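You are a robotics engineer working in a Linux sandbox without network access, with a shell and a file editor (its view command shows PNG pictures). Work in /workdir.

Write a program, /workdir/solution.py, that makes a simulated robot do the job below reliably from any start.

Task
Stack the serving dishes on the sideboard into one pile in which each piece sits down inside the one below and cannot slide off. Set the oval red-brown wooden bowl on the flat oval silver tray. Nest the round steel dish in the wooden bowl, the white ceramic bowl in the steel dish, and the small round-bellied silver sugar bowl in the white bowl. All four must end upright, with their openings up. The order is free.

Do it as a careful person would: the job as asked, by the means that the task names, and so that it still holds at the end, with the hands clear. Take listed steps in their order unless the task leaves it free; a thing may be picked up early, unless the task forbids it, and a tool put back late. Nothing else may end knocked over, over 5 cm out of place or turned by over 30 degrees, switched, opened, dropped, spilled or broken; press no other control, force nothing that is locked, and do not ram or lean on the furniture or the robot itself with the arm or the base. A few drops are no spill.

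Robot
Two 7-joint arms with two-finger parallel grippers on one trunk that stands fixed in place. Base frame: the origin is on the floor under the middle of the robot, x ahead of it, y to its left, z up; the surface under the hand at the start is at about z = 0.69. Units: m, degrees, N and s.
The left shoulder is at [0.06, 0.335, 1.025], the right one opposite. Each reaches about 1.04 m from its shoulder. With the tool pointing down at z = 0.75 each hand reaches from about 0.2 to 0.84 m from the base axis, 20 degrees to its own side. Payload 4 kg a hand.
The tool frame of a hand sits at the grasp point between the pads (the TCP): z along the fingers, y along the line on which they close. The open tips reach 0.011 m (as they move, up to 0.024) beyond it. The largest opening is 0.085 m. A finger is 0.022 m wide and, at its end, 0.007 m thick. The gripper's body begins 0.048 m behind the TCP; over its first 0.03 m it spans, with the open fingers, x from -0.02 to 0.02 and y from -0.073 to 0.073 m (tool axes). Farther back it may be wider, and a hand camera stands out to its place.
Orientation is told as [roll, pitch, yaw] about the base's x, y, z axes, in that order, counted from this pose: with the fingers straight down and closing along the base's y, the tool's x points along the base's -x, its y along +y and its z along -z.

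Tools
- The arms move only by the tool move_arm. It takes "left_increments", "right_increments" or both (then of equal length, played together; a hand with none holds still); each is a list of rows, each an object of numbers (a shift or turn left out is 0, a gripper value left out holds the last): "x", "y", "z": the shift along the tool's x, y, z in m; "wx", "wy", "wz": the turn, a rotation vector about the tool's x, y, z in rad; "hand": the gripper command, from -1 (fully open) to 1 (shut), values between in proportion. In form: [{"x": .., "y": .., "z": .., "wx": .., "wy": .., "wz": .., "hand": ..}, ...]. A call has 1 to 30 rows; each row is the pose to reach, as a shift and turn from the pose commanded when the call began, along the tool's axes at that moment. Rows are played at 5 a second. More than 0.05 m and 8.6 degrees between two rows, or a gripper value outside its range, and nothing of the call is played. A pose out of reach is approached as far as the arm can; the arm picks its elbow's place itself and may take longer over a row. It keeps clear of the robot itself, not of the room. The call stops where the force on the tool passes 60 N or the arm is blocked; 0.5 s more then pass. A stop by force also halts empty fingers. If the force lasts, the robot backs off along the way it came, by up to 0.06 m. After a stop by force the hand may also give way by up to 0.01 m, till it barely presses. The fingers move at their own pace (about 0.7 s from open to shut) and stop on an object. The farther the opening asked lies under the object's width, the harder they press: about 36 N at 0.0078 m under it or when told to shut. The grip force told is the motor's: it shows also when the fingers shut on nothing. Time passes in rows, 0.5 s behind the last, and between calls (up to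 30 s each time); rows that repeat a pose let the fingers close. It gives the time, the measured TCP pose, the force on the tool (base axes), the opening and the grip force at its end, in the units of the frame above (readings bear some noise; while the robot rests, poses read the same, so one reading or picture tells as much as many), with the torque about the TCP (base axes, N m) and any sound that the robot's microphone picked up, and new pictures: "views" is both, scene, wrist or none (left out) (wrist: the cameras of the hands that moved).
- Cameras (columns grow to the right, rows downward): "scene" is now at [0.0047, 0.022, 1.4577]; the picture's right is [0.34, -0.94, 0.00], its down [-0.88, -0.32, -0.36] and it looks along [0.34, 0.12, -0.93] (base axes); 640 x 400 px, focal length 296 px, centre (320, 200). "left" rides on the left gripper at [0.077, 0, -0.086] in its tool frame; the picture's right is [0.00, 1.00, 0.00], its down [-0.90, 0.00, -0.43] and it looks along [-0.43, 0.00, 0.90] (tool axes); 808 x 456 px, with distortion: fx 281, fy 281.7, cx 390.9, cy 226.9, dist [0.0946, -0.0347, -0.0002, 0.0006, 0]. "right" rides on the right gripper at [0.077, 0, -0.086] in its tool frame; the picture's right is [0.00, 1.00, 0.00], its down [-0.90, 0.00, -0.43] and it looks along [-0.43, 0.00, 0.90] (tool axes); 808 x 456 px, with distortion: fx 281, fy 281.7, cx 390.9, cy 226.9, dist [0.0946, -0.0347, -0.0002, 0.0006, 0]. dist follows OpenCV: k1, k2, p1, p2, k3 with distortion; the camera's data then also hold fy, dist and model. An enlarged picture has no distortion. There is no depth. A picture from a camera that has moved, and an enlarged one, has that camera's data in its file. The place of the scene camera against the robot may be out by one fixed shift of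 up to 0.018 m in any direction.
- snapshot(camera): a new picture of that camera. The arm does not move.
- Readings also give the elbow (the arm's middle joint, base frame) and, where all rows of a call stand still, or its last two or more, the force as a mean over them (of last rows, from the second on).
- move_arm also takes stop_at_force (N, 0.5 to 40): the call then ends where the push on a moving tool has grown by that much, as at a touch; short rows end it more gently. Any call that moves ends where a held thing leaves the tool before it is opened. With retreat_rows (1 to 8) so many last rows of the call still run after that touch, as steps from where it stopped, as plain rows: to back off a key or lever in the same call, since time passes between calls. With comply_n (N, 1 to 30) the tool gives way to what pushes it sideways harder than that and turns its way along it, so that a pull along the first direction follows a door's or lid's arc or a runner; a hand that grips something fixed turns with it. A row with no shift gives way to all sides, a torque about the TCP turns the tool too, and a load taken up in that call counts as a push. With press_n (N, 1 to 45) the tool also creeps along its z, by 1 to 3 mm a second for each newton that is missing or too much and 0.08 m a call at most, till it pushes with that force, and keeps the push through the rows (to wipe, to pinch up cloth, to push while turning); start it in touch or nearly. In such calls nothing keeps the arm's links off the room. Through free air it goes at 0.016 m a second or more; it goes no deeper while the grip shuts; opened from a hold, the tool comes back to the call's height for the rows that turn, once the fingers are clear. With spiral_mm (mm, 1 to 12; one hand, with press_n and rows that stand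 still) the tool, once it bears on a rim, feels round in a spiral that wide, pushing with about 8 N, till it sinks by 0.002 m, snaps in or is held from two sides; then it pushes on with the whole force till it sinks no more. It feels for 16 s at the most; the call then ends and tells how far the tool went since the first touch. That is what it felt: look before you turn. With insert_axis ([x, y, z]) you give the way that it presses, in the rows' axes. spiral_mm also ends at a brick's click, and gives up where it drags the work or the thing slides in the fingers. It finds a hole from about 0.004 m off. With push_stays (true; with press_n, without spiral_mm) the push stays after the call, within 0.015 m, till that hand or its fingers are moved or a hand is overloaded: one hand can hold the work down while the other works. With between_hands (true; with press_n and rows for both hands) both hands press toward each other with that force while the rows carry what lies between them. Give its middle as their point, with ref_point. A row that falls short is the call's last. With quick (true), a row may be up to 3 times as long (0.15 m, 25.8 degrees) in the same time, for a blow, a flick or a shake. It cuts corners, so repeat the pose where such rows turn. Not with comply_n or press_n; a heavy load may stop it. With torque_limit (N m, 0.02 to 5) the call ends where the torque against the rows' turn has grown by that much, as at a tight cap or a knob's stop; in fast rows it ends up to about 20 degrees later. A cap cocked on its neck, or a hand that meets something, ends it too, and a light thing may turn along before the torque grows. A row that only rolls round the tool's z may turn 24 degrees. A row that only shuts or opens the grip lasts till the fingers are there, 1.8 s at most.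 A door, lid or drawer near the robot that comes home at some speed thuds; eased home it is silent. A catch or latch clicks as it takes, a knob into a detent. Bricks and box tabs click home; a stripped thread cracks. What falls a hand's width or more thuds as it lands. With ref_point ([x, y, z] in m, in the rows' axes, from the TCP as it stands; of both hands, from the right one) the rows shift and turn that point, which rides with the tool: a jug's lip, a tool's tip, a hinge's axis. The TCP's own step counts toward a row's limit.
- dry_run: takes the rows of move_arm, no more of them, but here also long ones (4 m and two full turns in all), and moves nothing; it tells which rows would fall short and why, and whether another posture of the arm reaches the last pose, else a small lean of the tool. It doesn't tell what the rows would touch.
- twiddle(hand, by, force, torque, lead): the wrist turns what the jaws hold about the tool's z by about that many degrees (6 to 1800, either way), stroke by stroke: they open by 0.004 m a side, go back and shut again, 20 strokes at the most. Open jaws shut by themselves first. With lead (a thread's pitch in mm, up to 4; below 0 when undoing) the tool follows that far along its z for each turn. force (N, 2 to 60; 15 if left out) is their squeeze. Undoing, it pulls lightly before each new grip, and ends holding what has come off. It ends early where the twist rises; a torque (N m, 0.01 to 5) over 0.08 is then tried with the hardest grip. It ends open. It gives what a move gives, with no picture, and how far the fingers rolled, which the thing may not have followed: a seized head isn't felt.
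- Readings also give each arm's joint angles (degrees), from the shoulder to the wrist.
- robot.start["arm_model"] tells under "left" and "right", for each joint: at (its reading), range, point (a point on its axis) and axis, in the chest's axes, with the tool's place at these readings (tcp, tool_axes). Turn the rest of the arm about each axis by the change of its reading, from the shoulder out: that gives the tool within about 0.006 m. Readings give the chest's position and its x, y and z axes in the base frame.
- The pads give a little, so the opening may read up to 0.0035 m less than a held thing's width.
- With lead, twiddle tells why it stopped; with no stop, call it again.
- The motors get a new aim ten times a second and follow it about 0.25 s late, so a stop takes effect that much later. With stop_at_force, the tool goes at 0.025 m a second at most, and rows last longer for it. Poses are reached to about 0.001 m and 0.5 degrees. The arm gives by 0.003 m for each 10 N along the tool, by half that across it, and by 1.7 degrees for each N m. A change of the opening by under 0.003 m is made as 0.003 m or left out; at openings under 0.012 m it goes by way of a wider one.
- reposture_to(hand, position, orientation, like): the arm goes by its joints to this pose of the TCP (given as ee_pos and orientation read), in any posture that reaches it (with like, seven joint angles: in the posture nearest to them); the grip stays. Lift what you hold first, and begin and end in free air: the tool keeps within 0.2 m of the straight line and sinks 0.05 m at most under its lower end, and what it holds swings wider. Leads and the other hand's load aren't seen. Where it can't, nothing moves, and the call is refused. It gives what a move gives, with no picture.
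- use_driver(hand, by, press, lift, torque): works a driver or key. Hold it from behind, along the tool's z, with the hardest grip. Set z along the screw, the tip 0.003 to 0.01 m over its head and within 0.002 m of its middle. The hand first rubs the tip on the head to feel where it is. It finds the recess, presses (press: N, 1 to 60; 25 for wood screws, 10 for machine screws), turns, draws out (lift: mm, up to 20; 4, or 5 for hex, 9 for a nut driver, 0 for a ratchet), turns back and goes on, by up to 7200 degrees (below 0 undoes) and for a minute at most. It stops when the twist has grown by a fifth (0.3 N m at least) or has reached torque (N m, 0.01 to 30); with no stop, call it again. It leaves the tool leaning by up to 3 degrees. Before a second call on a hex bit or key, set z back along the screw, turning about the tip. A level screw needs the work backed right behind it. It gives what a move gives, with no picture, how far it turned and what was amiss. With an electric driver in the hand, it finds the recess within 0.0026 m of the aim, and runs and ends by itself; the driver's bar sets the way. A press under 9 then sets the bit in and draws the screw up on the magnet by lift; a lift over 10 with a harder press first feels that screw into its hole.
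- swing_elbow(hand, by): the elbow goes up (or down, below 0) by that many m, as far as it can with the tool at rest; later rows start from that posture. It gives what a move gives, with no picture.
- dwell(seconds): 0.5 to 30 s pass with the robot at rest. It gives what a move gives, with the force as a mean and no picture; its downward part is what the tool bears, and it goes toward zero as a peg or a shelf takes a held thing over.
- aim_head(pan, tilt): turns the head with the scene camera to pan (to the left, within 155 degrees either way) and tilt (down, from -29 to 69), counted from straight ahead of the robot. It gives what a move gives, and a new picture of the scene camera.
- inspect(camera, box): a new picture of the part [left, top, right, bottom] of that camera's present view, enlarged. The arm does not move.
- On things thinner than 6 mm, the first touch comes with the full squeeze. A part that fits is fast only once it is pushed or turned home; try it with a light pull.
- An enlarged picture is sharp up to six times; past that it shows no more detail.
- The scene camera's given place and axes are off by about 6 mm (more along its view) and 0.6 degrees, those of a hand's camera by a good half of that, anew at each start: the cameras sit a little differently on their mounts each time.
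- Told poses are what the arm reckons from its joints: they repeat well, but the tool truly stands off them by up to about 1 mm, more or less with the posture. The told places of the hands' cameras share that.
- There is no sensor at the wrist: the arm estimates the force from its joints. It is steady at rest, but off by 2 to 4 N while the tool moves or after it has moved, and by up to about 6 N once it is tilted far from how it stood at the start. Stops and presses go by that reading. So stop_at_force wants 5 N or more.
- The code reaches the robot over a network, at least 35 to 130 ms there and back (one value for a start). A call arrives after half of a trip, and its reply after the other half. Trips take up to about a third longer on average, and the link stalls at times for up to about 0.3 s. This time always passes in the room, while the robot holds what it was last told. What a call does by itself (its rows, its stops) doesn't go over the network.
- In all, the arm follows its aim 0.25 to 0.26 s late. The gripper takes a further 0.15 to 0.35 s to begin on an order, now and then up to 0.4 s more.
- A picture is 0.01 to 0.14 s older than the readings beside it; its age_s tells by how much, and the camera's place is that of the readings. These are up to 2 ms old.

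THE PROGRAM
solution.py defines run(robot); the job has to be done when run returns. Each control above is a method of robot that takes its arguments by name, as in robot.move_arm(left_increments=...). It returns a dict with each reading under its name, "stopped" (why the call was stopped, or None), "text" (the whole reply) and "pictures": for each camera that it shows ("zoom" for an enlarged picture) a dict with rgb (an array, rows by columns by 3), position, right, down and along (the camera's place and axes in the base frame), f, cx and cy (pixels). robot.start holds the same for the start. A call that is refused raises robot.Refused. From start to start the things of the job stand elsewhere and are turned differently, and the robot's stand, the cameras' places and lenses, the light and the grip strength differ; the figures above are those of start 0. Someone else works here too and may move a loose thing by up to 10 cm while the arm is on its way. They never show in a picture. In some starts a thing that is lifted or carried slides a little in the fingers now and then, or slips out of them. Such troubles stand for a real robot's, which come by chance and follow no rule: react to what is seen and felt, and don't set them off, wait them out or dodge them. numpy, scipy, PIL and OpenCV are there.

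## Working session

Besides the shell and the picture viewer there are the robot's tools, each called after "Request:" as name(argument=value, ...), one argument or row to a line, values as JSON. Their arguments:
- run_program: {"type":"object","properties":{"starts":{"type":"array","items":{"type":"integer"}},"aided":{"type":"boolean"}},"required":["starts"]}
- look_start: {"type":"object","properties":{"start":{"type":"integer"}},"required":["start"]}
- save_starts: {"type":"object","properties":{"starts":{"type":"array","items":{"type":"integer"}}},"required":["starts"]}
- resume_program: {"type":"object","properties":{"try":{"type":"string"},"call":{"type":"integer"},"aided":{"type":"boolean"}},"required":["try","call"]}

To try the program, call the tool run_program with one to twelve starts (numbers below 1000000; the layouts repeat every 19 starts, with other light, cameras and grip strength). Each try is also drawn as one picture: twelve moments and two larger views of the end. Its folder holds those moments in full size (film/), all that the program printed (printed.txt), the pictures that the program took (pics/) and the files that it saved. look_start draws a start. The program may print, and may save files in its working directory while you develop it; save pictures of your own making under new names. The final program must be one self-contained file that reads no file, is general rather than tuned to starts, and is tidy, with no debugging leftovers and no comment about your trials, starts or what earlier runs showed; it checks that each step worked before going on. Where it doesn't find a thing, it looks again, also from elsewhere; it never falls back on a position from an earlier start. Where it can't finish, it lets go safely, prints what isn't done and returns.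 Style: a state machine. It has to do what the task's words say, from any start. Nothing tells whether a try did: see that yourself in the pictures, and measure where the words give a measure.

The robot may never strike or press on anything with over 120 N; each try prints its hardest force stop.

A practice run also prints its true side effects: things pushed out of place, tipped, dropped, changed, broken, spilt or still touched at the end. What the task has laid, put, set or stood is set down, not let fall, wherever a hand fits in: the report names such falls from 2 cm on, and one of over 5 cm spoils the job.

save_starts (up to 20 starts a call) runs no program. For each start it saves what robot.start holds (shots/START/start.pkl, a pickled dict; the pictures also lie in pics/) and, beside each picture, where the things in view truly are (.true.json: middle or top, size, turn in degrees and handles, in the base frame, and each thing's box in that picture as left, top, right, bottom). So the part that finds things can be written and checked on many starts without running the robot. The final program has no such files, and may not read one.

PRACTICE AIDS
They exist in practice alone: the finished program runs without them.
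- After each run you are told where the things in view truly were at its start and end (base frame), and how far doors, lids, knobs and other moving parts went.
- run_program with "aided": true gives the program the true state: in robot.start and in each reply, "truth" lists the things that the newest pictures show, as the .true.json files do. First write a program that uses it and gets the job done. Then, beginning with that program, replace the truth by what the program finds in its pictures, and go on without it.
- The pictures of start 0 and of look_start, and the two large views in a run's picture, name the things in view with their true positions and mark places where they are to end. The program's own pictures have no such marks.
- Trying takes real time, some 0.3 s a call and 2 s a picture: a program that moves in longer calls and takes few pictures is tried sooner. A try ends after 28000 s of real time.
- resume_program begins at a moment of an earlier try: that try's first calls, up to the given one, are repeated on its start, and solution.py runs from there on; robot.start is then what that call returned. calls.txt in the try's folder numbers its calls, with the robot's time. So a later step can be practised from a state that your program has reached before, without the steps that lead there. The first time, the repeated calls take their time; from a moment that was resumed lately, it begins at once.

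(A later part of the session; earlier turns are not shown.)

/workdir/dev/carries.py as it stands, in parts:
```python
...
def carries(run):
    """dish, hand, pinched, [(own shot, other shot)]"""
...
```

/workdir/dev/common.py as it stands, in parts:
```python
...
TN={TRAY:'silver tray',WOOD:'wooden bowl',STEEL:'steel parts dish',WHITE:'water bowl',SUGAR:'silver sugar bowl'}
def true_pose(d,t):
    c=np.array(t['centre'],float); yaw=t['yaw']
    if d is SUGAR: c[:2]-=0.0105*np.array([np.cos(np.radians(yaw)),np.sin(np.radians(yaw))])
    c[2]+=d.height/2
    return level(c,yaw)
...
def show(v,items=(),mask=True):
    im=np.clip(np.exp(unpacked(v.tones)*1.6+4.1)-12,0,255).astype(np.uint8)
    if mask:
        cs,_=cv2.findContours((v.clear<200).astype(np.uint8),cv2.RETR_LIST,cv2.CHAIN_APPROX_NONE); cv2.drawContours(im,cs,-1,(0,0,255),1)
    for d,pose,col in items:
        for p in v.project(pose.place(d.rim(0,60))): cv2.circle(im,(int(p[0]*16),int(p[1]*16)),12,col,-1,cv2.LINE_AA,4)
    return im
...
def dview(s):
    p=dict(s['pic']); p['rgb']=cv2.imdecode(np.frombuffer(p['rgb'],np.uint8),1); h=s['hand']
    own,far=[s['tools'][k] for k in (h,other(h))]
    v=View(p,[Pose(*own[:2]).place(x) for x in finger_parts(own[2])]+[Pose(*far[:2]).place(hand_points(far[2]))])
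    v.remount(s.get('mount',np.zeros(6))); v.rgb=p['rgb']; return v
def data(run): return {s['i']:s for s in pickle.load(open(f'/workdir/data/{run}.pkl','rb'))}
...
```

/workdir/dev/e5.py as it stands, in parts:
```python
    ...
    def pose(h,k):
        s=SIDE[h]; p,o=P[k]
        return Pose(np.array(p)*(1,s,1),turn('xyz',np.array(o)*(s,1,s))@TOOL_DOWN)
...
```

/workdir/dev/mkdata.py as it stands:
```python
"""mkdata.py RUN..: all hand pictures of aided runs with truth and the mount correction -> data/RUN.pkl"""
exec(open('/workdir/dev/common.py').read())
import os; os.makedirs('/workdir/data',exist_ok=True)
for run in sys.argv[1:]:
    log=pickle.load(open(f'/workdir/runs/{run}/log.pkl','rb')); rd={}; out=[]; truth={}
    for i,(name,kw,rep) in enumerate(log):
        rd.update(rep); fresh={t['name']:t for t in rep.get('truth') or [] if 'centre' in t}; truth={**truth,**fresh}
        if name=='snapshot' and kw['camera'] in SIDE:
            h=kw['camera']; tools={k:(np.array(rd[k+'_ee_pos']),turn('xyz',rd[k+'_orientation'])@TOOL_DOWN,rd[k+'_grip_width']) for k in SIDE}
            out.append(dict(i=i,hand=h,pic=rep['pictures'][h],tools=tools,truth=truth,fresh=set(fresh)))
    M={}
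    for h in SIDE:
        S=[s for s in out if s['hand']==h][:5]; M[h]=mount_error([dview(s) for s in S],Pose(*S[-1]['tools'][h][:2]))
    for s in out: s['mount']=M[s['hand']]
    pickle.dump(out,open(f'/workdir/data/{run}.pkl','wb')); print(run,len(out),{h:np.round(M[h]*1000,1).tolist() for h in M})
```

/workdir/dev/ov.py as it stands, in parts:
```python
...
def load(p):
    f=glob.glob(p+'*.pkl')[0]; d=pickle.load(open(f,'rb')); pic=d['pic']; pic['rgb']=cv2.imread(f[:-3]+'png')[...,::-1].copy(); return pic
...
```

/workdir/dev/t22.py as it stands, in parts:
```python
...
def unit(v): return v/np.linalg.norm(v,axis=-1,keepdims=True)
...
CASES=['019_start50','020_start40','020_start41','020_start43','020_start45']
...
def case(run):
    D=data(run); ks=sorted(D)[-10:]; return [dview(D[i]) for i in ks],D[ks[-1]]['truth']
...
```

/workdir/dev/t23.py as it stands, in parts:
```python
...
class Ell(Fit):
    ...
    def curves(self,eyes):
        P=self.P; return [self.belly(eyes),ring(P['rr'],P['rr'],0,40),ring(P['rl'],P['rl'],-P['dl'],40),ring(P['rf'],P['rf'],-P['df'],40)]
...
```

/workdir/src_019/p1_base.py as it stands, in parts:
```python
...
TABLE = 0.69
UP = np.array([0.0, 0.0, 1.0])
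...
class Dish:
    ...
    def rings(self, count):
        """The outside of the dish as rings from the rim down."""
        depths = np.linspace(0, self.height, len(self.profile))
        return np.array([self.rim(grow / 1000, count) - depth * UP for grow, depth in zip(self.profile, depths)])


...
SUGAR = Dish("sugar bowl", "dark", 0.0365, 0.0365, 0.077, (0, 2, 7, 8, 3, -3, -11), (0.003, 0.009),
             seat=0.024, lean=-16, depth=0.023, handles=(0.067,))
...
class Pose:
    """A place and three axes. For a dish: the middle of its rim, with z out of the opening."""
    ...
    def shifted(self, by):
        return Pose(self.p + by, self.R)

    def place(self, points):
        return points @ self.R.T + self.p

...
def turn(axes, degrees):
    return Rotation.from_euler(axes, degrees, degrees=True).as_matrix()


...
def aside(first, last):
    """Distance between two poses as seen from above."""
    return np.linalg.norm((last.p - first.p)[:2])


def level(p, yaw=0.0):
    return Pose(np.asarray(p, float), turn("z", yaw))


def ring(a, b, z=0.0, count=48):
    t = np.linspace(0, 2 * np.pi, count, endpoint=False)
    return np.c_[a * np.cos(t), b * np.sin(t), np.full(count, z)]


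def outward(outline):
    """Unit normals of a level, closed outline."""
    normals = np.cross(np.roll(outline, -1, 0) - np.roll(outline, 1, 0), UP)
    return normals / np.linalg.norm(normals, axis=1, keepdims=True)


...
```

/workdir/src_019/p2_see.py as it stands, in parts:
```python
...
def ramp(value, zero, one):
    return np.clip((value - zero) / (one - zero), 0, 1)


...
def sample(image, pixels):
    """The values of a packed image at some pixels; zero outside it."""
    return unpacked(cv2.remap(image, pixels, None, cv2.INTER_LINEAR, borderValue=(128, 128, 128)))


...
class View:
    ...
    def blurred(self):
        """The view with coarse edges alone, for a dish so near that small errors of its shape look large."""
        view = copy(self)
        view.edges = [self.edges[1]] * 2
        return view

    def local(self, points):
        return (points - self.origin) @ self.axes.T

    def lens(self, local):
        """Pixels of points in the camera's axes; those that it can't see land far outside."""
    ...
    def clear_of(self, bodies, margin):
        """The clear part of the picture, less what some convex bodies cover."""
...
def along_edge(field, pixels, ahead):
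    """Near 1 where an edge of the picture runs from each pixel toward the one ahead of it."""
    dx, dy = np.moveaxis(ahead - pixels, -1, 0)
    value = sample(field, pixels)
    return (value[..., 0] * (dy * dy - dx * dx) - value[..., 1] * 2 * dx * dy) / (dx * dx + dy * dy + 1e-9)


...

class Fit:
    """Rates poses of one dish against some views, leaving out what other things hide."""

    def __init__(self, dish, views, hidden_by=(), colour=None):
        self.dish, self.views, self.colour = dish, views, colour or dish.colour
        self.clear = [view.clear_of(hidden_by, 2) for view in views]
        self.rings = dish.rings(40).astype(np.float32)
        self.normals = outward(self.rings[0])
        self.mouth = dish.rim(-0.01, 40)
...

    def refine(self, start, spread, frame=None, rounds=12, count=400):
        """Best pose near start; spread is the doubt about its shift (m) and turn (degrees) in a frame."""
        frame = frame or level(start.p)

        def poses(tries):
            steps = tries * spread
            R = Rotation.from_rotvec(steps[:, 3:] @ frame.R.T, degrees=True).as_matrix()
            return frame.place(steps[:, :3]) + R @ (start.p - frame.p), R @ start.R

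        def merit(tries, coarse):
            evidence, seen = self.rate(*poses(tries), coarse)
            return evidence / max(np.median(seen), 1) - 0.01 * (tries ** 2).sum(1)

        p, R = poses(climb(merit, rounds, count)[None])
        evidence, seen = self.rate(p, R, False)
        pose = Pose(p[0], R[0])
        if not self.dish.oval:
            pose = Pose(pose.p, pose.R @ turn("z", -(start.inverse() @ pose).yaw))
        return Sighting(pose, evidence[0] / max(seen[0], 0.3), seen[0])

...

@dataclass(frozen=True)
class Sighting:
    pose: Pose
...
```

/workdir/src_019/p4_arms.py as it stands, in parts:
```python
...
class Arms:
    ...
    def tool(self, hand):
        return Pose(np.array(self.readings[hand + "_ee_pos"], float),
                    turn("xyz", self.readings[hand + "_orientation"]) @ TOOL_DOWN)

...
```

```bash
cd /workdir/dev; cat > t24.py <<'E'
from t23 import *
Ell.P=dict(a=0.0448,c=0.037,dc=0.0365,rf=0.023,df=0.0755,rr=0.036,rl=0.031,dl=0.003)
class L(Ell):
    only=False
    def rate(self,p,R,coarse):
        ev,seen=np.zeros(len(p)),np.zeros(len(p))
        for view, clear in zip(self.views, self.clear):
            origins, axes = view.local(p)[:, None], (view.axes @ R).transpose(0, 2, 1)
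            pixels=lambda points: view.lens(points @ axes + origins)
            def on_ring(px): return (along_edge(view.edges[coarse], px, px + np.roll(px, 1, 1) - np.roll(px, -1, 1)) * sample(clear, px)).mean(1)
            C=self.curves(((view.origin - p)[:, None] @ R)[:, 0]); px=pixels(C[0]); seen+=sample(clear,px).mean(1)
            ev+=1.2*on_ring(px)
            if not self.only: ev+=1.3*on_ring(pixels(C[1]))+0.6*on_ring(pixels(C[3]))
        return ev,seen
def scan(f,p,R):
    out=[f.rate(q,R[None],True) for q in np.array_split(p,1+len(p)//2000)]
    return np.concatenate([e/(s+0.5) for e,s in out])
def fan(f,c):
    g=np.mgrid[-1:2,-1:2,-1:2].reshape(3,-1).T*0.006+c; P=[]
    for t in (30,60,90):
        for az in range(0,360,20):
            R=turn('yz',(t,az)); p=g+R[:,2]*0.0365; m=scan(f,p,R); P.append((m.max(),Pose(p[m.argmax()],R)))
    P.sort(key=lambda x:-x[0])
    return max((f.refine(s,(0.004,0.004,0.004,7,7,7),level(s.place(-0.0365*UP))) for _,s in P[:3]),key=lambda s:s.quality)
if __name__=='__main__':
  TP=pickle.load(open('tipped.pkl','rb'))
  for run in CASES+['020_start39']:
    V,tr=case(run); f=L(SUGAR,V); t0=time.time(); true=Pose(*TP[run]).place(-0.0365*UP) if run in TP else np.zeros(3)
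    xy=np.mgrid[0.15:0.78:0.006,-0.2:0.85:0.006].reshape(2,-1).T; w=np.array(tr['water bowl']['centre'])
    near=xy[np.linalg.norm(xy-w[:2],axis=1)<0.05]
    mid=np.vstack([np.c_[xy,np.full(len(xy),TABLE+0.041)],np.c_[near,np.full(len(near),0.777)]])
    f.only=True; m=scan(f,mid+0.0365*UP,np.eye(3)); f.only=False; print(run,'%.1fs'%(time.time()-t0))
    for k in range(6):
        j=m.argmax(); c=mid[j]; s=fan(f,c); print('   %.2f off %3.0f -> q%.2f seen %.1f tilt %.0f off %.0f'%(m[j],np.linalg.norm(c-true)*1e3,s.quality,s.seen,s.pose.tilt,np.linalg.norm(s.pose.place(-0.0365*UP)-true)*1e3),c.round(2))
        m[np.linalg.norm(mid-c,axis=1)<0.025]=-9
    print('%.1fs'%(time.time()-t0))
E
python t24.py
```

```text
019_start50 1.0s
   0.39 off 166 -> q0.66 seen 6.5 tilt 31 off 164 [0.35 0.18 0.73]
   0.37 off   8 -> q0.82 seen 4.6 tilt 91 off 6 [0.28 0.34 0.73]
   0.33 off 177 -> q0.78 seen 5.9 tilt 90 off 176 [0.36 0.18 0.78]
   0.30 off 154 -> q0.65 seen 5.5 tilt 86 off 160 [0.34 0.2  0.78]
   0.29 off 175 -> q0.63 seen 6.6 tilt 22 off 166 [0.32 0.17 0.73]
   0.27 off 684 -> q0.64 seen 4.9 tilt 62 off 689 [ 0.73 -0.19  0.73]
13.4s
020_start40 1.0s
   0.43 off   3 -> q1.16 seen 5.0 tilt 60 off 2 [0.36 0.44 0.73]
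   0.32 off 212 -> q0.68 seen 5.7 tilt 84 off 208 [0.41 0.24 0.78]
   0.30 off 188 -> q0.59 seen 6.3 tilt 89 off 180 [0.4  0.26 0.73]
   0.27 off  28 -> q0.78 seen 5.0 tilt 26 off 16 [0.38 0.42 0.73]
   0.27 off 185 -> q0.57 seen 5.3 tilt 90 off 179 [0.39 0.27 0.78]
   0.27 off 406 -> q1.12 seen 5.0 tilt 106 off 401 [0.23 0.06 0.73]
13.2s
020_start41 0.9s
   0.44 off  16 -> q0.88 seen 6.6 tilt 36 off 18 [0.41 0.15 0.78]
   0.30 off  18 -> q1.11 seen 6.5 tilt 55 off 2 [0.39 0.17 0.78]
   0.29 off  53 -> q0.72 seen 6.9 tilt 32 off 40 [0.41 0.14 0.73]
   0.26 off  38 -> q0.74 seen 6.2 tilt 91 off 45 [0.35 0.15 0.78]
   0.26 off  59 -> q0.75 seen 6.6 tilt 83 off 60 [0.34 0.12 0.78]
   0.25 off 440 -> q0.50 seen 5.0 tilt 64 off 442 [ 0.68 -0.18  0.73]
13.0s
020_start43 1.0s
   0.37 off   6 -> q0.98 seen 6.4 tilt 60 off 4 [0.43 0.16 0.78]
   0.31 off 415 -> q0.78 seen 5.9 tilt 58 off 416 [ 0.64 -0.2   0.73]
   0.30 off  39 -> q0.77 seen 6.7 tilt 86 off 34 [0.4  0.14 0.78]
   0.29 off  48 -> q0.63 seen 7.0 tilt 93 off 45 [0.46 0.16 0.73]
   0.28 off  26 -> q0.70 seen 6.5 tilt 57 off 24 [0.46 0.15 0.78]
   0.27 off 454 -> q0.56 seen 4.9 tilt 88 off 457 [ 0.73 -0.18  0.73]
13.3s
020_start45 1.1s
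   0.49 off   8 -> q1.31 seen 5.0 tilt 28 off 0 [0.35 0.4  0.73]
   0.36 off 174 -> q0.81 seen 6.1 tilt 87 off 167 [0.35 0.23 0.73]
   0.35 off 178 -> q0.84 seen 5.4 tilt 97 off 171 [0.36 0.23 0.78]
   0.30 off 194 -> q0.59 seen 6.4 tilt 28 off 193 [0.32 0.21 0.73]
   0.26 off 160 -> q0.82 seen 5.3 tilt 93 off 170 [0.34 0.24 0.78]
   0.25 off 195 -> q0.56 seen 5.2 tilt 88 off 193 [0.34 0.21 0.78]
13.5s
020_start39 1.0s
   0.26 off 837 -> q0.48 seen 6.8 tilt 27 off 830 [0.37 0.17 0.73]
   0.25 off 871 -> q0.68 seen 5.5 tilt 92 off 877 [0.35 0.18 0.78]
   0.25 off 842 -> q0.58 seen 7.0 tilt 33 off 831 [0.39 0.15 0.73]
   0.24 off 902 -> q0.59 seen 6.1 tilt 61 off 908 [0.42 0.18 0.78]
   0.24 off 954 -> q0.70 seen 6.5 tilt 53 off 949 [ 0.59 -0.15  0.73]
   0.23 off 800 -> q0.52 seen 4.3 tilt 32 off 807 [0.23 0.23 0.73]
13.0s
```

```bash
cd /workdir/dev; cat > t25.py <<'E'
from t24 import *
class M(L):
    W=(1.5,0.7,1.1,0.5,0.0)
    def rate(self,p,R,coarse,detail=False):
        ev,seen=np.zeros(len(p)),np.zeros(len(p)); W=self.W; T=[]
        for view, clear in zip(self.views, self.clear):
            origins, axes = view.local(p)[:, None], (view.axes @ R).transpose(0, 2, 1)
            pixels=lambda points: view.lens(points @ axes + origins)
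            def on_ring(px): return (along_edge(view.edges[coarse], px, px + np.roll(px, 1, 1) - np.roll(px, -1, 1)) * sample(clear, px)).mean(1)
            eyes=((view.origin - p)[:, None] @ R)[:, 0]; C=self.curves(eyes); px=pixels(C[0]); s=sample(clear,px).mean(1); seen+=s
            b=on_ring(px); ev+=W[0]*b
            if not self.only:
                e=unit(eyes)[:,2]; r=on_ring(pixels(C[1])); ft=on_ring(pixels(C[3]))
                g=view.tones[...,1].copy()
                dk=(sample(g,pixels(0.985*C[1])).mean(1)-sample(g,pixels(0.5*C[1][::4])).mean(1))*s*ramp(e,0.1,0.35)
                ev+=(W[1]+W[2]*np.clip(e,0,0.7))*r+W[3]*ft+W[4]*dk
                T.append([s,b,r,ft,e,dk])
        return np.array(T)[...,0] if detail else (ev,seen)
if __name__=='__main__':
  M.W=eval(sys.argv[1])
  TP=pickle.load(open('tipped.pkl','rb'))
  for run in CASES+['020_start39']:
    V,tr=case(run); f=M(SUGAR,V); t0=time.time(); true=Pose(*TP[run]).place(-0.0365*UP) if run in TP else np.zeros(3)
    xy=np.mgrid[0.15:0.78:0.006,-0.2:0.85:0.006].reshape(2,-1).T; w=np.array(tr['water bowl']['centre'])
    near=xy[np.linalg.norm(xy-w[:2],axis=1)<0.05]
    mid=np.vstack([np.c_[xy,np.full(len(xy),TABLE+0.041)],np.c_[near,np.full(len(near),0.777)]])
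    f.only=True; m=scan(f,mid+0.0365*UP,np.eye(3)); f.only=False; print(run); res=[]
    for k in range(6):
        j=m.argmax(); c=mid[j]; s=fan(f,c); res.append((k,s)); m[np.linalg.norm(mid-c,axis=1)<0.025]=-9
    if run in TP: res.append(('T',f.refine(Pose(*TP[run]),(0.001,)*3+(1,)*3)))
    for k,s in sorted(res,key=lambda x:-x[1].quality)[:4]:
        T=f.rate(s.pose.p[None],s.pose.R[None],False,True); 
        print('   %s q%.2f seen %.1f tilt %.0f off %.0f'%(k,s.quality,s.seen,s.pose.tilt,np.linalg.norm(s.pose.place(-0.0365*UP)-true)*1e3),T[T[:,0]>.7].mean(0)[1:].round(2))
E
python t25.py "(1.5,0.7,1.1,0.5,0.0)" > o1.txt & python t25.py "(1.5,0.7,1.1,0.5,0.8)" > o2.txt; wait; paste o1.txt o2.txt
```

```text
019_start50	019_start50
   T q1.05 seen 4.6 tilt 60 off 0 [0.38 0.39 0.12 0.34 0.15]	   1 q1.19 seen 4.6 tilt 58 off 5 [0.38 0.39 0.16 0.38 0.22]
   1 q1.01 seen 4.5 tilt 10 off 9 [ 0.37  0.34  0.16  0.97 -0.24]	   T q1.18 seen 4.6 tilt 60 off 0 [0.39 0.39 0.11 0.34 0.17]
   0 q0.77 seen 6.5 tilt 29 off 164 [ 0.29  0.22  0.05  0.76 -0.04]	   0 q0.75 seen 6.5 tilt 29 off 164 [ 0.29  0.22  0.05  0.76 -0.04]
   4 q0.74 seen 6.6 tilt 20 off 166 [ 0.26  0.25  0.05  0.83 -0.04]	   4 q0.72 seen 6.6 tilt 19 off 166 [ 0.26  0.25  0.05  0.83 -0.04]
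020_start40	020_start40
   T q1.15 seen 5.0 tilt 60 off 1 [0.48 0.41 0.08 0.17 0.06]	   T q1.20 seen 5.0 tilt 60 off 1 [0.47 0.42 0.08 0.17 0.06]
   0 q0.97 seen 5.0 tilt 24 off 14 [ 0.3   0.31  0.09  0.75 -0.17]	   0 q1.03 seen 5.0 tilt 57 off 7 [0.36 0.23 0.12 0.64 0.14]
   3 q0.89 seen 5.0 tilt 26 off 15 [ 0.28  0.29  0.12  0.72 -0.15]	   3 q0.87 seen 5.0 tilt 31 off 18 [0.28 0.18 0.14 0.89 0.11]
   4 q0.63 seen 5.5 tilt 21 off 186 [ 0.2   0.22  0.11  0.85 -0.12]	   5 q0.63 seen 4.9 tilt 57 off 402 [0.25 0.14 0.06 0.54 0.13]
020_start41	020_start41
   1 q1.12 seen 6.5 tilt 55 off 3 [0.35 0.42 0.2  0.37 0.35]	   1 q1.45 seen 6.5 tilt 53 off 2 [0.33 0.36 0.19 0.39 0.52]
   T q1.11 seen 6.5 tilt 55 off 1 [0.33 0.45 0.17 0.37 0.36]	   T q1.42 seen 6.5 tilt 54 off 1 [0.31 0.43 0.2  0.38 0.46]
   0 q0.97 seen 6.6 tilt 36 off 18 [0.3  0.31 0.14 0.59 0.27]	   0 q1.26 seen 6.6 tilt 33 off 19 [0.29 0.3  0.11 0.64 0.42]
   2 q0.81 seen 6.9 tilt 31 off 40 [0.27 0.25 0.09 0.6  0.3 ]	   2 q1.20 seen 6.8 tilt 28 off 35 [0.29 0.27 0.07 0.62 0.36]
020_start43	020_start43
   T q1.07 seen 6.5 tilt 59 off 0 [0.3  0.4  0.2  0.35 0.34]	   0 q1.38 seen 6.5 tilt 59 off 0 [0.29 0.4  0.2  0.35 0.35]
   0 q0.99 seen 6.4 tilt 59 off 5 [0.33 0.34 0.13 0.33 0.3 ]	   T q1.37 seen 6.5 tilt 59 off 0 [0.29 0.41 0.2  0.35 0.35]
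   1 q0.91 seen 5.8 tilt 49 off 417 [ 0.36  0.17  0.04  0.85 -0.17]	   4 q1.04 seen 6.5 tilt 46 off 19 [0.3  0.21 0.09 0.52 0.23]
   3 q0.71 seen 6.9 tilt 32 off 46 [ 0.18  0.24  0.09  0.82 -0.07]	   3 q0.89 seen 7.0 tilt 21 off 47 [0.2  0.19 0.08 0.81 0.27]
020_start45	020_start45
   0 q1.51 seen 5.0 tilt 28 off 1 [0.5  0.53 0.03 0.72 0.52]	   0 q1.95 seen 5.0 tilt 28 off 1 [0.49 0.53 0.03 0.72 0.55]
   T q1.51 seen 5.0 tilt 28 off 0 [0.48 0.55 0.04 0.72 0.53]	   T q1.95 seen 5.0 tilt 28 off 1 [0.49 0.54 0.03 0.71 0.55]
   4 q0.73 seen 5.2 tilt 27 off 169 [ 0.27  0.22  0.21  0.87 -0.07]	   2 q0.73 seen 5.3 tilt 25 off 173 [0.25 0.14 0.18 0.76 0.03]
   2 q0.71 seen 5.3 tilt 27 off 174 [ 0.24  0.21  0.23  0.85 -0.09]	   4 q0.73 seen 5.2 tilt 23 off 168 [ 0.27  0.2   0.13  0.85 -0.01]
020_start39	020_start39
   4 q0.82 seen 6.5 tilt 53 off 949 [ 0.32  0.15  0.09  0.76 -0.19]	   4 q0.74 seen 6.4 tilt 33 off 949 [ 0.32  0.14  0.05  0.87 -0.06]
   2 q0.61 seen 7.0 tilt 33 off 831 [ 0.19  0.21  0.11  0.6  -0.02]	   2 q0.61 seen 6.9 tilt 83 off 835 [0.19 0.12 0.07 0.18 0.12]
   0 q0.61 seen 7.0 tilt 31 off 831 [ 0.19  0.21  0.1   0.61 -0.02]	   0 q0.57 seen 6.8 tilt 91 off 830 [0.19 0.13 0.08 0.07 0.08]
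   5 q0.55 seen 4.4 tilt 28 off 794 [ 0.22  0.17  0.03  0.79 -0.22]	   5 q0.54 seen 4.4 tilt 66 off 792 [ 0.14  0.17  0.11  0.61 -0.01]
```

```bash
cd /workdir; python - <<'E'
import re
s=open('src/p2_see.py').read()
a=s.index('class Fit:'); b=s.index('    def refine(self')
s=s[:a]+'''class Probe:
    """Reads one view along curves that are given in a dish's frame, for many poses of the dish at once."""

    def __init__(self, view, clear, p, R, coarse):
        self.view, self.clear, self.edges = view, clear, view.edges[coarse]
        self.origins, self.axes = view.local(p)[:, None], (view.axes @ R).transpose(0, 2, 1)
        self.eyes = ((view.origin - p)[:, None] @ R)[:, 0]

    def pixels(self, points):
        return self.view.lens(points @ self.axes + self.origins)

    def seen(self, pixels):
        return sample(self.clear, pixels).mean(1)

    def on_edge(self, pixels, ahead):
        return (along_edge(self.edges, pixels, ahead) * sample(self.clear, pixels)).mean(1)

    def on_ring(self, pixels):
        return self.on_edge(pixels, pixels + np.roll(pixels, 1, 1) - np.roll(pixels, -1, 1))

    def coloured(self, colour, points):
        pixels = self.pixels(points)
        return ((sample(self.view.colours[colour], pixels) - 0.5) * sample(self.clear, pixels)).mean(1)

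    def tone(self, pixels):
        """The mean brightness of the pixels that show."""
        clear = sample(self.clear, pixels)
        return (sample(self.view.tones, pixels).mean(2) * clear).sum(1) / (clear.sum(1) + 1)


class Fit:
    """Rates poses of one dish against some views, leaving out what other things hide."""

    def __init__(self, dish, views, hidden_by=(), colour=None):
        self.dish, self.views, self.colour = dish, views, colour or dish.colour
        self.clear = [view.clear_of(hidden_by, 2) for view in views]
        self.rings = dish.rings(40).astype(np.float32)
        self.normals = outward(self.rings[0])
        self.mouth = dish.rim(-0.01, 40)
        self.line = dish.rim(-dish.line[0], 40) - dish.line[1] * UP

    def silhouette(self, eyes):
        """For each eye, given in the dish's frame, the outermost point that it sees on each meridian."""
        out = (self.rings * self.normals).sum(2) - (eyes @ self.normals.T)[:, None]
        down = np.maximum(eyes[:, 2, None] - self.rings[:, 0, 2], 0.001)
        return self.rings[(out / down[..., None]).argmax(1), np.arange(len(self.normals))]

    def cues(self, probe):
        """What one view says for an open dish: its outline, its rim and the colours within and without."""
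        outline = self.silhouette(probe.eyes)
        pixels = probe.pixels(outline)
        evidence = 0.7 * probe.on_edge(pixels, probe.pixels(outline + 0.002 * np.cross(UP, self.normals)))
        evidence += 0.35 * (probe.on_ring(probe.pixels(self.rings[0])) + probe.on_ring(probe.pixels(self.line)))
        for weight, points in ((0.7, self.mouth[::2]), (0.3, 0.5 * self.rings[0, ::5]),
                               (-0.5, (outline + 0.007 * self.normals)[:, 1::2])):
            evidence += weight * probe.coloured(self.colour, points)
        return evidence, probe.seen(pixels)

    def rate(self, p, R, coarse, cues=None):
        """Per pose, the evidence for it and the number of whole outlines that the views show."""
        probes = (Probe(view, clear, p, R, coarse) for view, clear in zip(self.views, self.clear))
        return np.sum([(cues or self.cues)(probe) for probe in probes], 0)

'''+s[b:]
a=s.index('@dataclass(frozen=True)\nclass Sighting')
s=s[:a]+'''class SugarFit(Fit):
    """The sugar bowl mirrors what is round it and may lie on its side, so it is told by its shape alone."""

    BELLY = np.array([0.0448, 0.0448, 0.037])  # half axes
    MIDDLE = -0.0365 * UP
    FOOT = ring(0.023, 0.023, -0.0755, 24)
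    W = [1.35, 0.63, 1.0, 0.45, 0.72]

    def belly(self, probe):
        """What one view says for the outline of the belly."""
        sight = ((probe.eyes - self.MIDDLE) / self.BELLY)[:, None]
        sine = np.minimum(1 / np.linalg.norm(sight, axis=2, keepdims=True), 0.9)
        sight, across = unit(sight), unit(np.cross(sight, (0.001, 0, 1)))
        circle = self.normals[:, :1] * across + self.normals[:, 1:2] * np.cross(sight, across)
        pixels = probe.pixels(self.MIDDLE + self.BELLY * (sine * sight + np.sqrt(1 - sine ** 2) * circle))
        return self.W[0] * probe.on_ring(pixels), probe.seen(pixels)

    def cues(self, probe):
        """The belly, the foot, and the rim round its dark mouth, which count the more as they face the eye."""
        evidence, seen = self.belly(probe)
        facing, rim = np.clip(unit(probe.eyes)[:, 2], 0, 0.7), probe.pixels(0.986 * self.rings[0])
        evidence += (self.W[1] + self.W[2] * facing) * probe.on_ring(rim) + self.W[3] * probe.on_ring(probe.pixels(self.FOOT))
        contrast = probe.tone(rim) - probe.tone(probe.pixels(0.5 * self.rings[0, ::4]))
        return evidence + self.W[4] * contrast * probe.seen(rim) * ramp(facing, 0.1, 0.35), seen


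'''+s[a:]
open('src/p2_see.py','w').write(s)
s=open('src/p1_base.py').read()
s=s.replace('''def outward(outline):
    """Unit normals of a level, closed outline."""
    normals = np.cross(np.roll(outline, -1, 0) - np.roll(outline, 1, 0), UP)
    return normals / np.linalg.norm(normals, axis=1, keepdims=True)
''','''def unit(vectors):
    return vectors / np.linalg.norm(vectors, axis=-1, keepdims=True)


def outward(outline):
    """Unit normals of a level, closed outline."""
    return unit(np.cross(np.roll(outline, -1, 0) - np.roll(outline, 1, 0), UP))
''')
open('src/p1_base.py','w').write(s)
E
ls data; cat dev/carries.py dev/ev4.py | head -70
```

```text
006_start19.pkl
006_start26.pkl
006_start30.pkl
006_start37.pkl
007_start19.pkl
008_start19.pkl
008_start37.pkl
009_start19.pkl
009_start26.pkl
009_start30.pkl
009_start37.pkl
010_start19.pkl
010_start26.pkl
010_start37.pkl
011_start20.pkl
011_start21.pkl
011_start26.pkl
011_start37.pkl
012_start22.pkl
012_start23.pkl
012_start24.pkl
012_start25.pkl
012_start27.pkl
012_start28.pkl
013_start29.pkl
013_start30.pkl
013_start31.pkl
013_start32.pkl
013_start33.pkl
013_start34.pkl
013_start35.pkl
013_start36.pkl
013_start38.pkl
019_start50.pkl
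020_start39.pkl
020_start40.pkl
020_start41.pkl
020_start43.pkl
020_start44.pkl
020_start45.pkl
exec(open('/workdir/dev/common.py').read())
cv2.setNumThreads(1)
def carries(run):
    """dish, hand, pinched, [(own shot, other shot)]"""
    log=pickle.load(open(f'/workdir/runs/{run}/log.pkl','rb')); D=data(run); rd={}; tr={}; out=[]; cur=None
    for i,(n,kw,rep) in enumerate(log):
        before=dict(tr); rd.update({k:v for k,v in rep.items() if k!='pictures'}); tr.update({t['name']:t for t in rep.get('truth') or [] if 'centre' in t})
        hs=[h for h in SIDE if rd[h+'_grip_force']>8 and 0.001<rd[h+'_grip_width']<0.016]
        if hs and not cur:
            h=hs[0]; tool=Pose(np.array(rd[h+'_ee_pos']),turn('xyz',rd[h+'_orientation'])@TOOL_DOWN)
            d=min(PILE[1:],key=lambda d:np.linalg.norm(true_pose(d,before[TN[d]]).place(d.rim())-tool.p,axis=1).min())
            cur=(d,h,tool.inverse()@true_pose(d,before[TN[d]]),[]); out.append(cur)
        if not hs: cur=None
        if cur and i in D and D[i]['hand']==cur[1] and i+1 in D: cur[3].append((D[i],D[i+1]))
    return out
def err(d,p,t):
    c=np.array(t['centre'],float); yaw=np.radians(t['yaw'])
    if d is SUGAR: c[:2]-=0.0105*np.array([np.cos(yaw),np.sin(yaw)])
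    return (p.p-p.R[:,2]*d.height/2-c)*1000
RUNS='011_start20 011_start21 011_start26 011_start37 012_start22 012_start23 012_start24 012_start25 012_start27 012_start28'.split()
exec(open('/workdir/dev/carries.py').read())
RUNS+=['013_start%d'%i for i in (29,30,31,32,33,34,35,36,38)]
from collections import defaultdict
def mk(margin,droop,w=1,slides=(0.004,0.010,0.018),lstay=1.5):
    def f(fit,tool,st):
        pads=backed(tool,-0.012); anchor=st.setdefault('anchor',st['pin'])
        stay=fit.refine(tool@anchor,np.array((0.001,0.001,0.0012,lstay,1,1))*w,pads,9,200)
        if st.get('n'):
            rivals=[fit.refine(backed(tool,-s)@st['pin'],(.0015,0.0015,0.003,2+droop*s,3+500*s,1.5),pads) for s in slides]
            best=max(rivals,key=lambda e:e.quality)
            if best.quality>stay.quality+margin: st['anchor']=tool.inverse()@best.pose; return best
        st['n']=1
        return stay
    return f
VS={'now':mk(.1,0),'droop400':mk(.1,400),'droop.15':mk(.15,400),'4slides':mk(.12,500,slides=(0.004,0.009,0.014,0.019))}
res=defaultdict(list); rng=np.random.default_rng(1)
for run in RUNS[int(sys.argv[1])::2]:
    for d,h,pin,L in carries(run):
        if d is SUGAR:
            lean=np.degrees(np.arcsin(pin.R[1,2])); c=Pose(UP*0.012,np.eye(3))
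            pin=min((c@Pose(np.zeros(3),turn('x',a))@c.inverse()@pin for a in np.arange(-8,8,.25)),key=lambda p:abs(abs(np.degrees(np.arcsin(p.R[1,2])))-16))
        pin=pin@Pose(rng.normal(0,.001,3)*(1,1,0),turn('z',rng.normal(0,1))); sts={k:{'pin':pin} for k in VS}
        for a,b in L:
            fit=Fit(d,[dview(a).blurred(),dview(b)]); tool=Pose(*a['tools'][h][:2]); t=a['truth'][TN[d]]
            for k,f in VS.items():
                s=f(fit,tool,sts[k]); e=err(d,s.pose,t); res[d.name,k].append((np.hypot(*e[:2]),abs(e[2]),abs(s.pose.tilt-t['tilt']),s.quality,run[-2:]+':%d'%a['i']))
            e=err(d,tool@pin,t); res[d.name,'none'].append((np.hypot(*e[:2]),abs(e[2]),abs((tool@pin).tilt-t['tilt']),0,run[-2:]+':%d'%a['i']))
pickle.dump(dict(res),open('/tmp/r%s.pkl'%sys.argv[1],'wb'))
```

```bash
cd /workdir; (python dev/mkdata.py 018_start39 018_start41 018_start42 018_start43 018_start44 018_start45 018_start46 018_start48 >/dev/null & python dev/mkdata.py 019_start31 019_start42 019_start51 019_start52 019_start53 019_start54 019_start55 > /dev/null; wait); cd dev; cat > ev6.py <<'E'
exec(open('/workdir/dev/carries.py').read())
RUNS=sorted(f[14:-4] for f in glob.glob('/workdir/data/01[2389]*'))
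rng=np.random.default_rng(0); res=[]
for run in RUNS[int(sys.argv[1])::2]:
    D=data(run); ks=sorted(D)
    for n,i in enumerate(ks):
        s=D[i]; t=s['truth'].get(TN[SUGAR]); h=s['hand']
        if not t or t['tilt']>4 or TN[SUGAR] not in s['fresh']: continue
        tp=true_pose(SUGAR,t); tool=Pose(*s['tools'][h][:2]); w=s['tools'][h][2]; d=np.linalg.norm(tool.p-tp.p)
        kind='reach' if d<0.11 and 0.03<w<0.04 else 'after' if d<0.13 and 0.018<w<0.03 else 'rest' if abs(tool.p[2]-1.09)<.003 and abs(tool.p[0]-.31)<.003 and h=='left' and n%3==0 else None
        if not kind: continue
        if kind=='reach': kind+='1' if d>0.06 else '2'
        v=dview(s); st=tp.shifted(rng.normal(0,.002,3)*(1,1,0)); off=tp.shifted(ring(1,1,0,8)[rng.integers(8)]*rng.uniform(.03,.1))
        for name,f in (('old',Fit(SUGAR,[v])),('new',SugarFit(SUGAR,[v])),('blur',SugarFit(SUGAR,[v.blurred()]))):
            a=f.refine(st,(0.006,0.006,0,0,0,5),rounds=9,count=200); b=f.refine(off,(0.006,0.006,0,0,0,5),rounds=9,count=200)
            res.append((kind,name,a.quality,a.seen,aside(a.pose,tp)*1e3,b.quality if aside(b.pose,tp)>0.015 else 0,run,i))
pickle.dump(res,open('/tmp/r%s.pkl'%sys.argv[1],'wb'))
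E
cat > ev6b.py <<'E'
import pickle,numpy as np
R=sum((pickle.load(open(f'/tmp/r{i}.pkl','rb')) for i in (0,1)),[])
for k in sorted({r[0] for r in R}):
    for n in dict.fromkeys(r[1] for r in R):
        A=np.array([r[2:6] for r in R if r[:2]==(k,n) and r[3]>.4])
        print(k,n,len(A),'q',np.percentile(A[:,0],[0,10,50]).round(2),'err',np.percentile(A[:,2],[50,90,100]).round(1),'false',np.percentile(A[:,3],[50,90,100]).round(2))
E
time (python ev6.py 0 & python ev6.py 1; wait); python ev6b.py
```

```text
after old 30 q [1.04 1.21 1.26] err [1.9 4.4 8.1] false [0.23 0.58 0.94]
after new 30 q [1.69 1.77 1.93] err [2.2 3.4 4.2] false [0.42 0.67 1.19]
after blur 30 q [1.87 1.93 2.05] err [2.3 3.5 4.4] false [0.49 0.71 1.39]
reach1 old 34 q [1.14 1.24 1.41] err [ 1.6  2.6 35.4] false [0.1  0.42 0.87]
reach1 new 35 q [1.01 1.72 1.88] err [ 2.1  4.  35.7] false [0.26 0.5  1.08]
reach1 blur 35 q [1.18 1.93 2.03] err [ 2.2  4.1 34.6] false [0.35 0.66 1.06]
reach2 old 34 q [1.02 1.16 1.26] err [1.6 2.8 3.7] false [0.15 0.58 0.66]
reach2 new 34 q [1.28 1.37 1.57] err [1.8 3.5 4.3] false [0.34 0.56 0.79]
reach2 blur 34 q [1.55 1.58 1.8 ] err [1.7 3.2 4.4] false [0.39 0.73 0.89]
rest old 40 q [1.08 1.13 1.23] err [1.6 3.1 3.6] false [0.   0.47 0.77]
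rest new 40 q [1.6  1.63 1.83] err [2.5 3.4 4.7] false [0.34 0.57 0.95]
rest blur 40 q [1.65 1.74 1.92] err [2.2 3.6 4.1] false [0.32 0.67 1.16]
real	0m21.900s
user	0m40.029s
sys	0m1.266s
```

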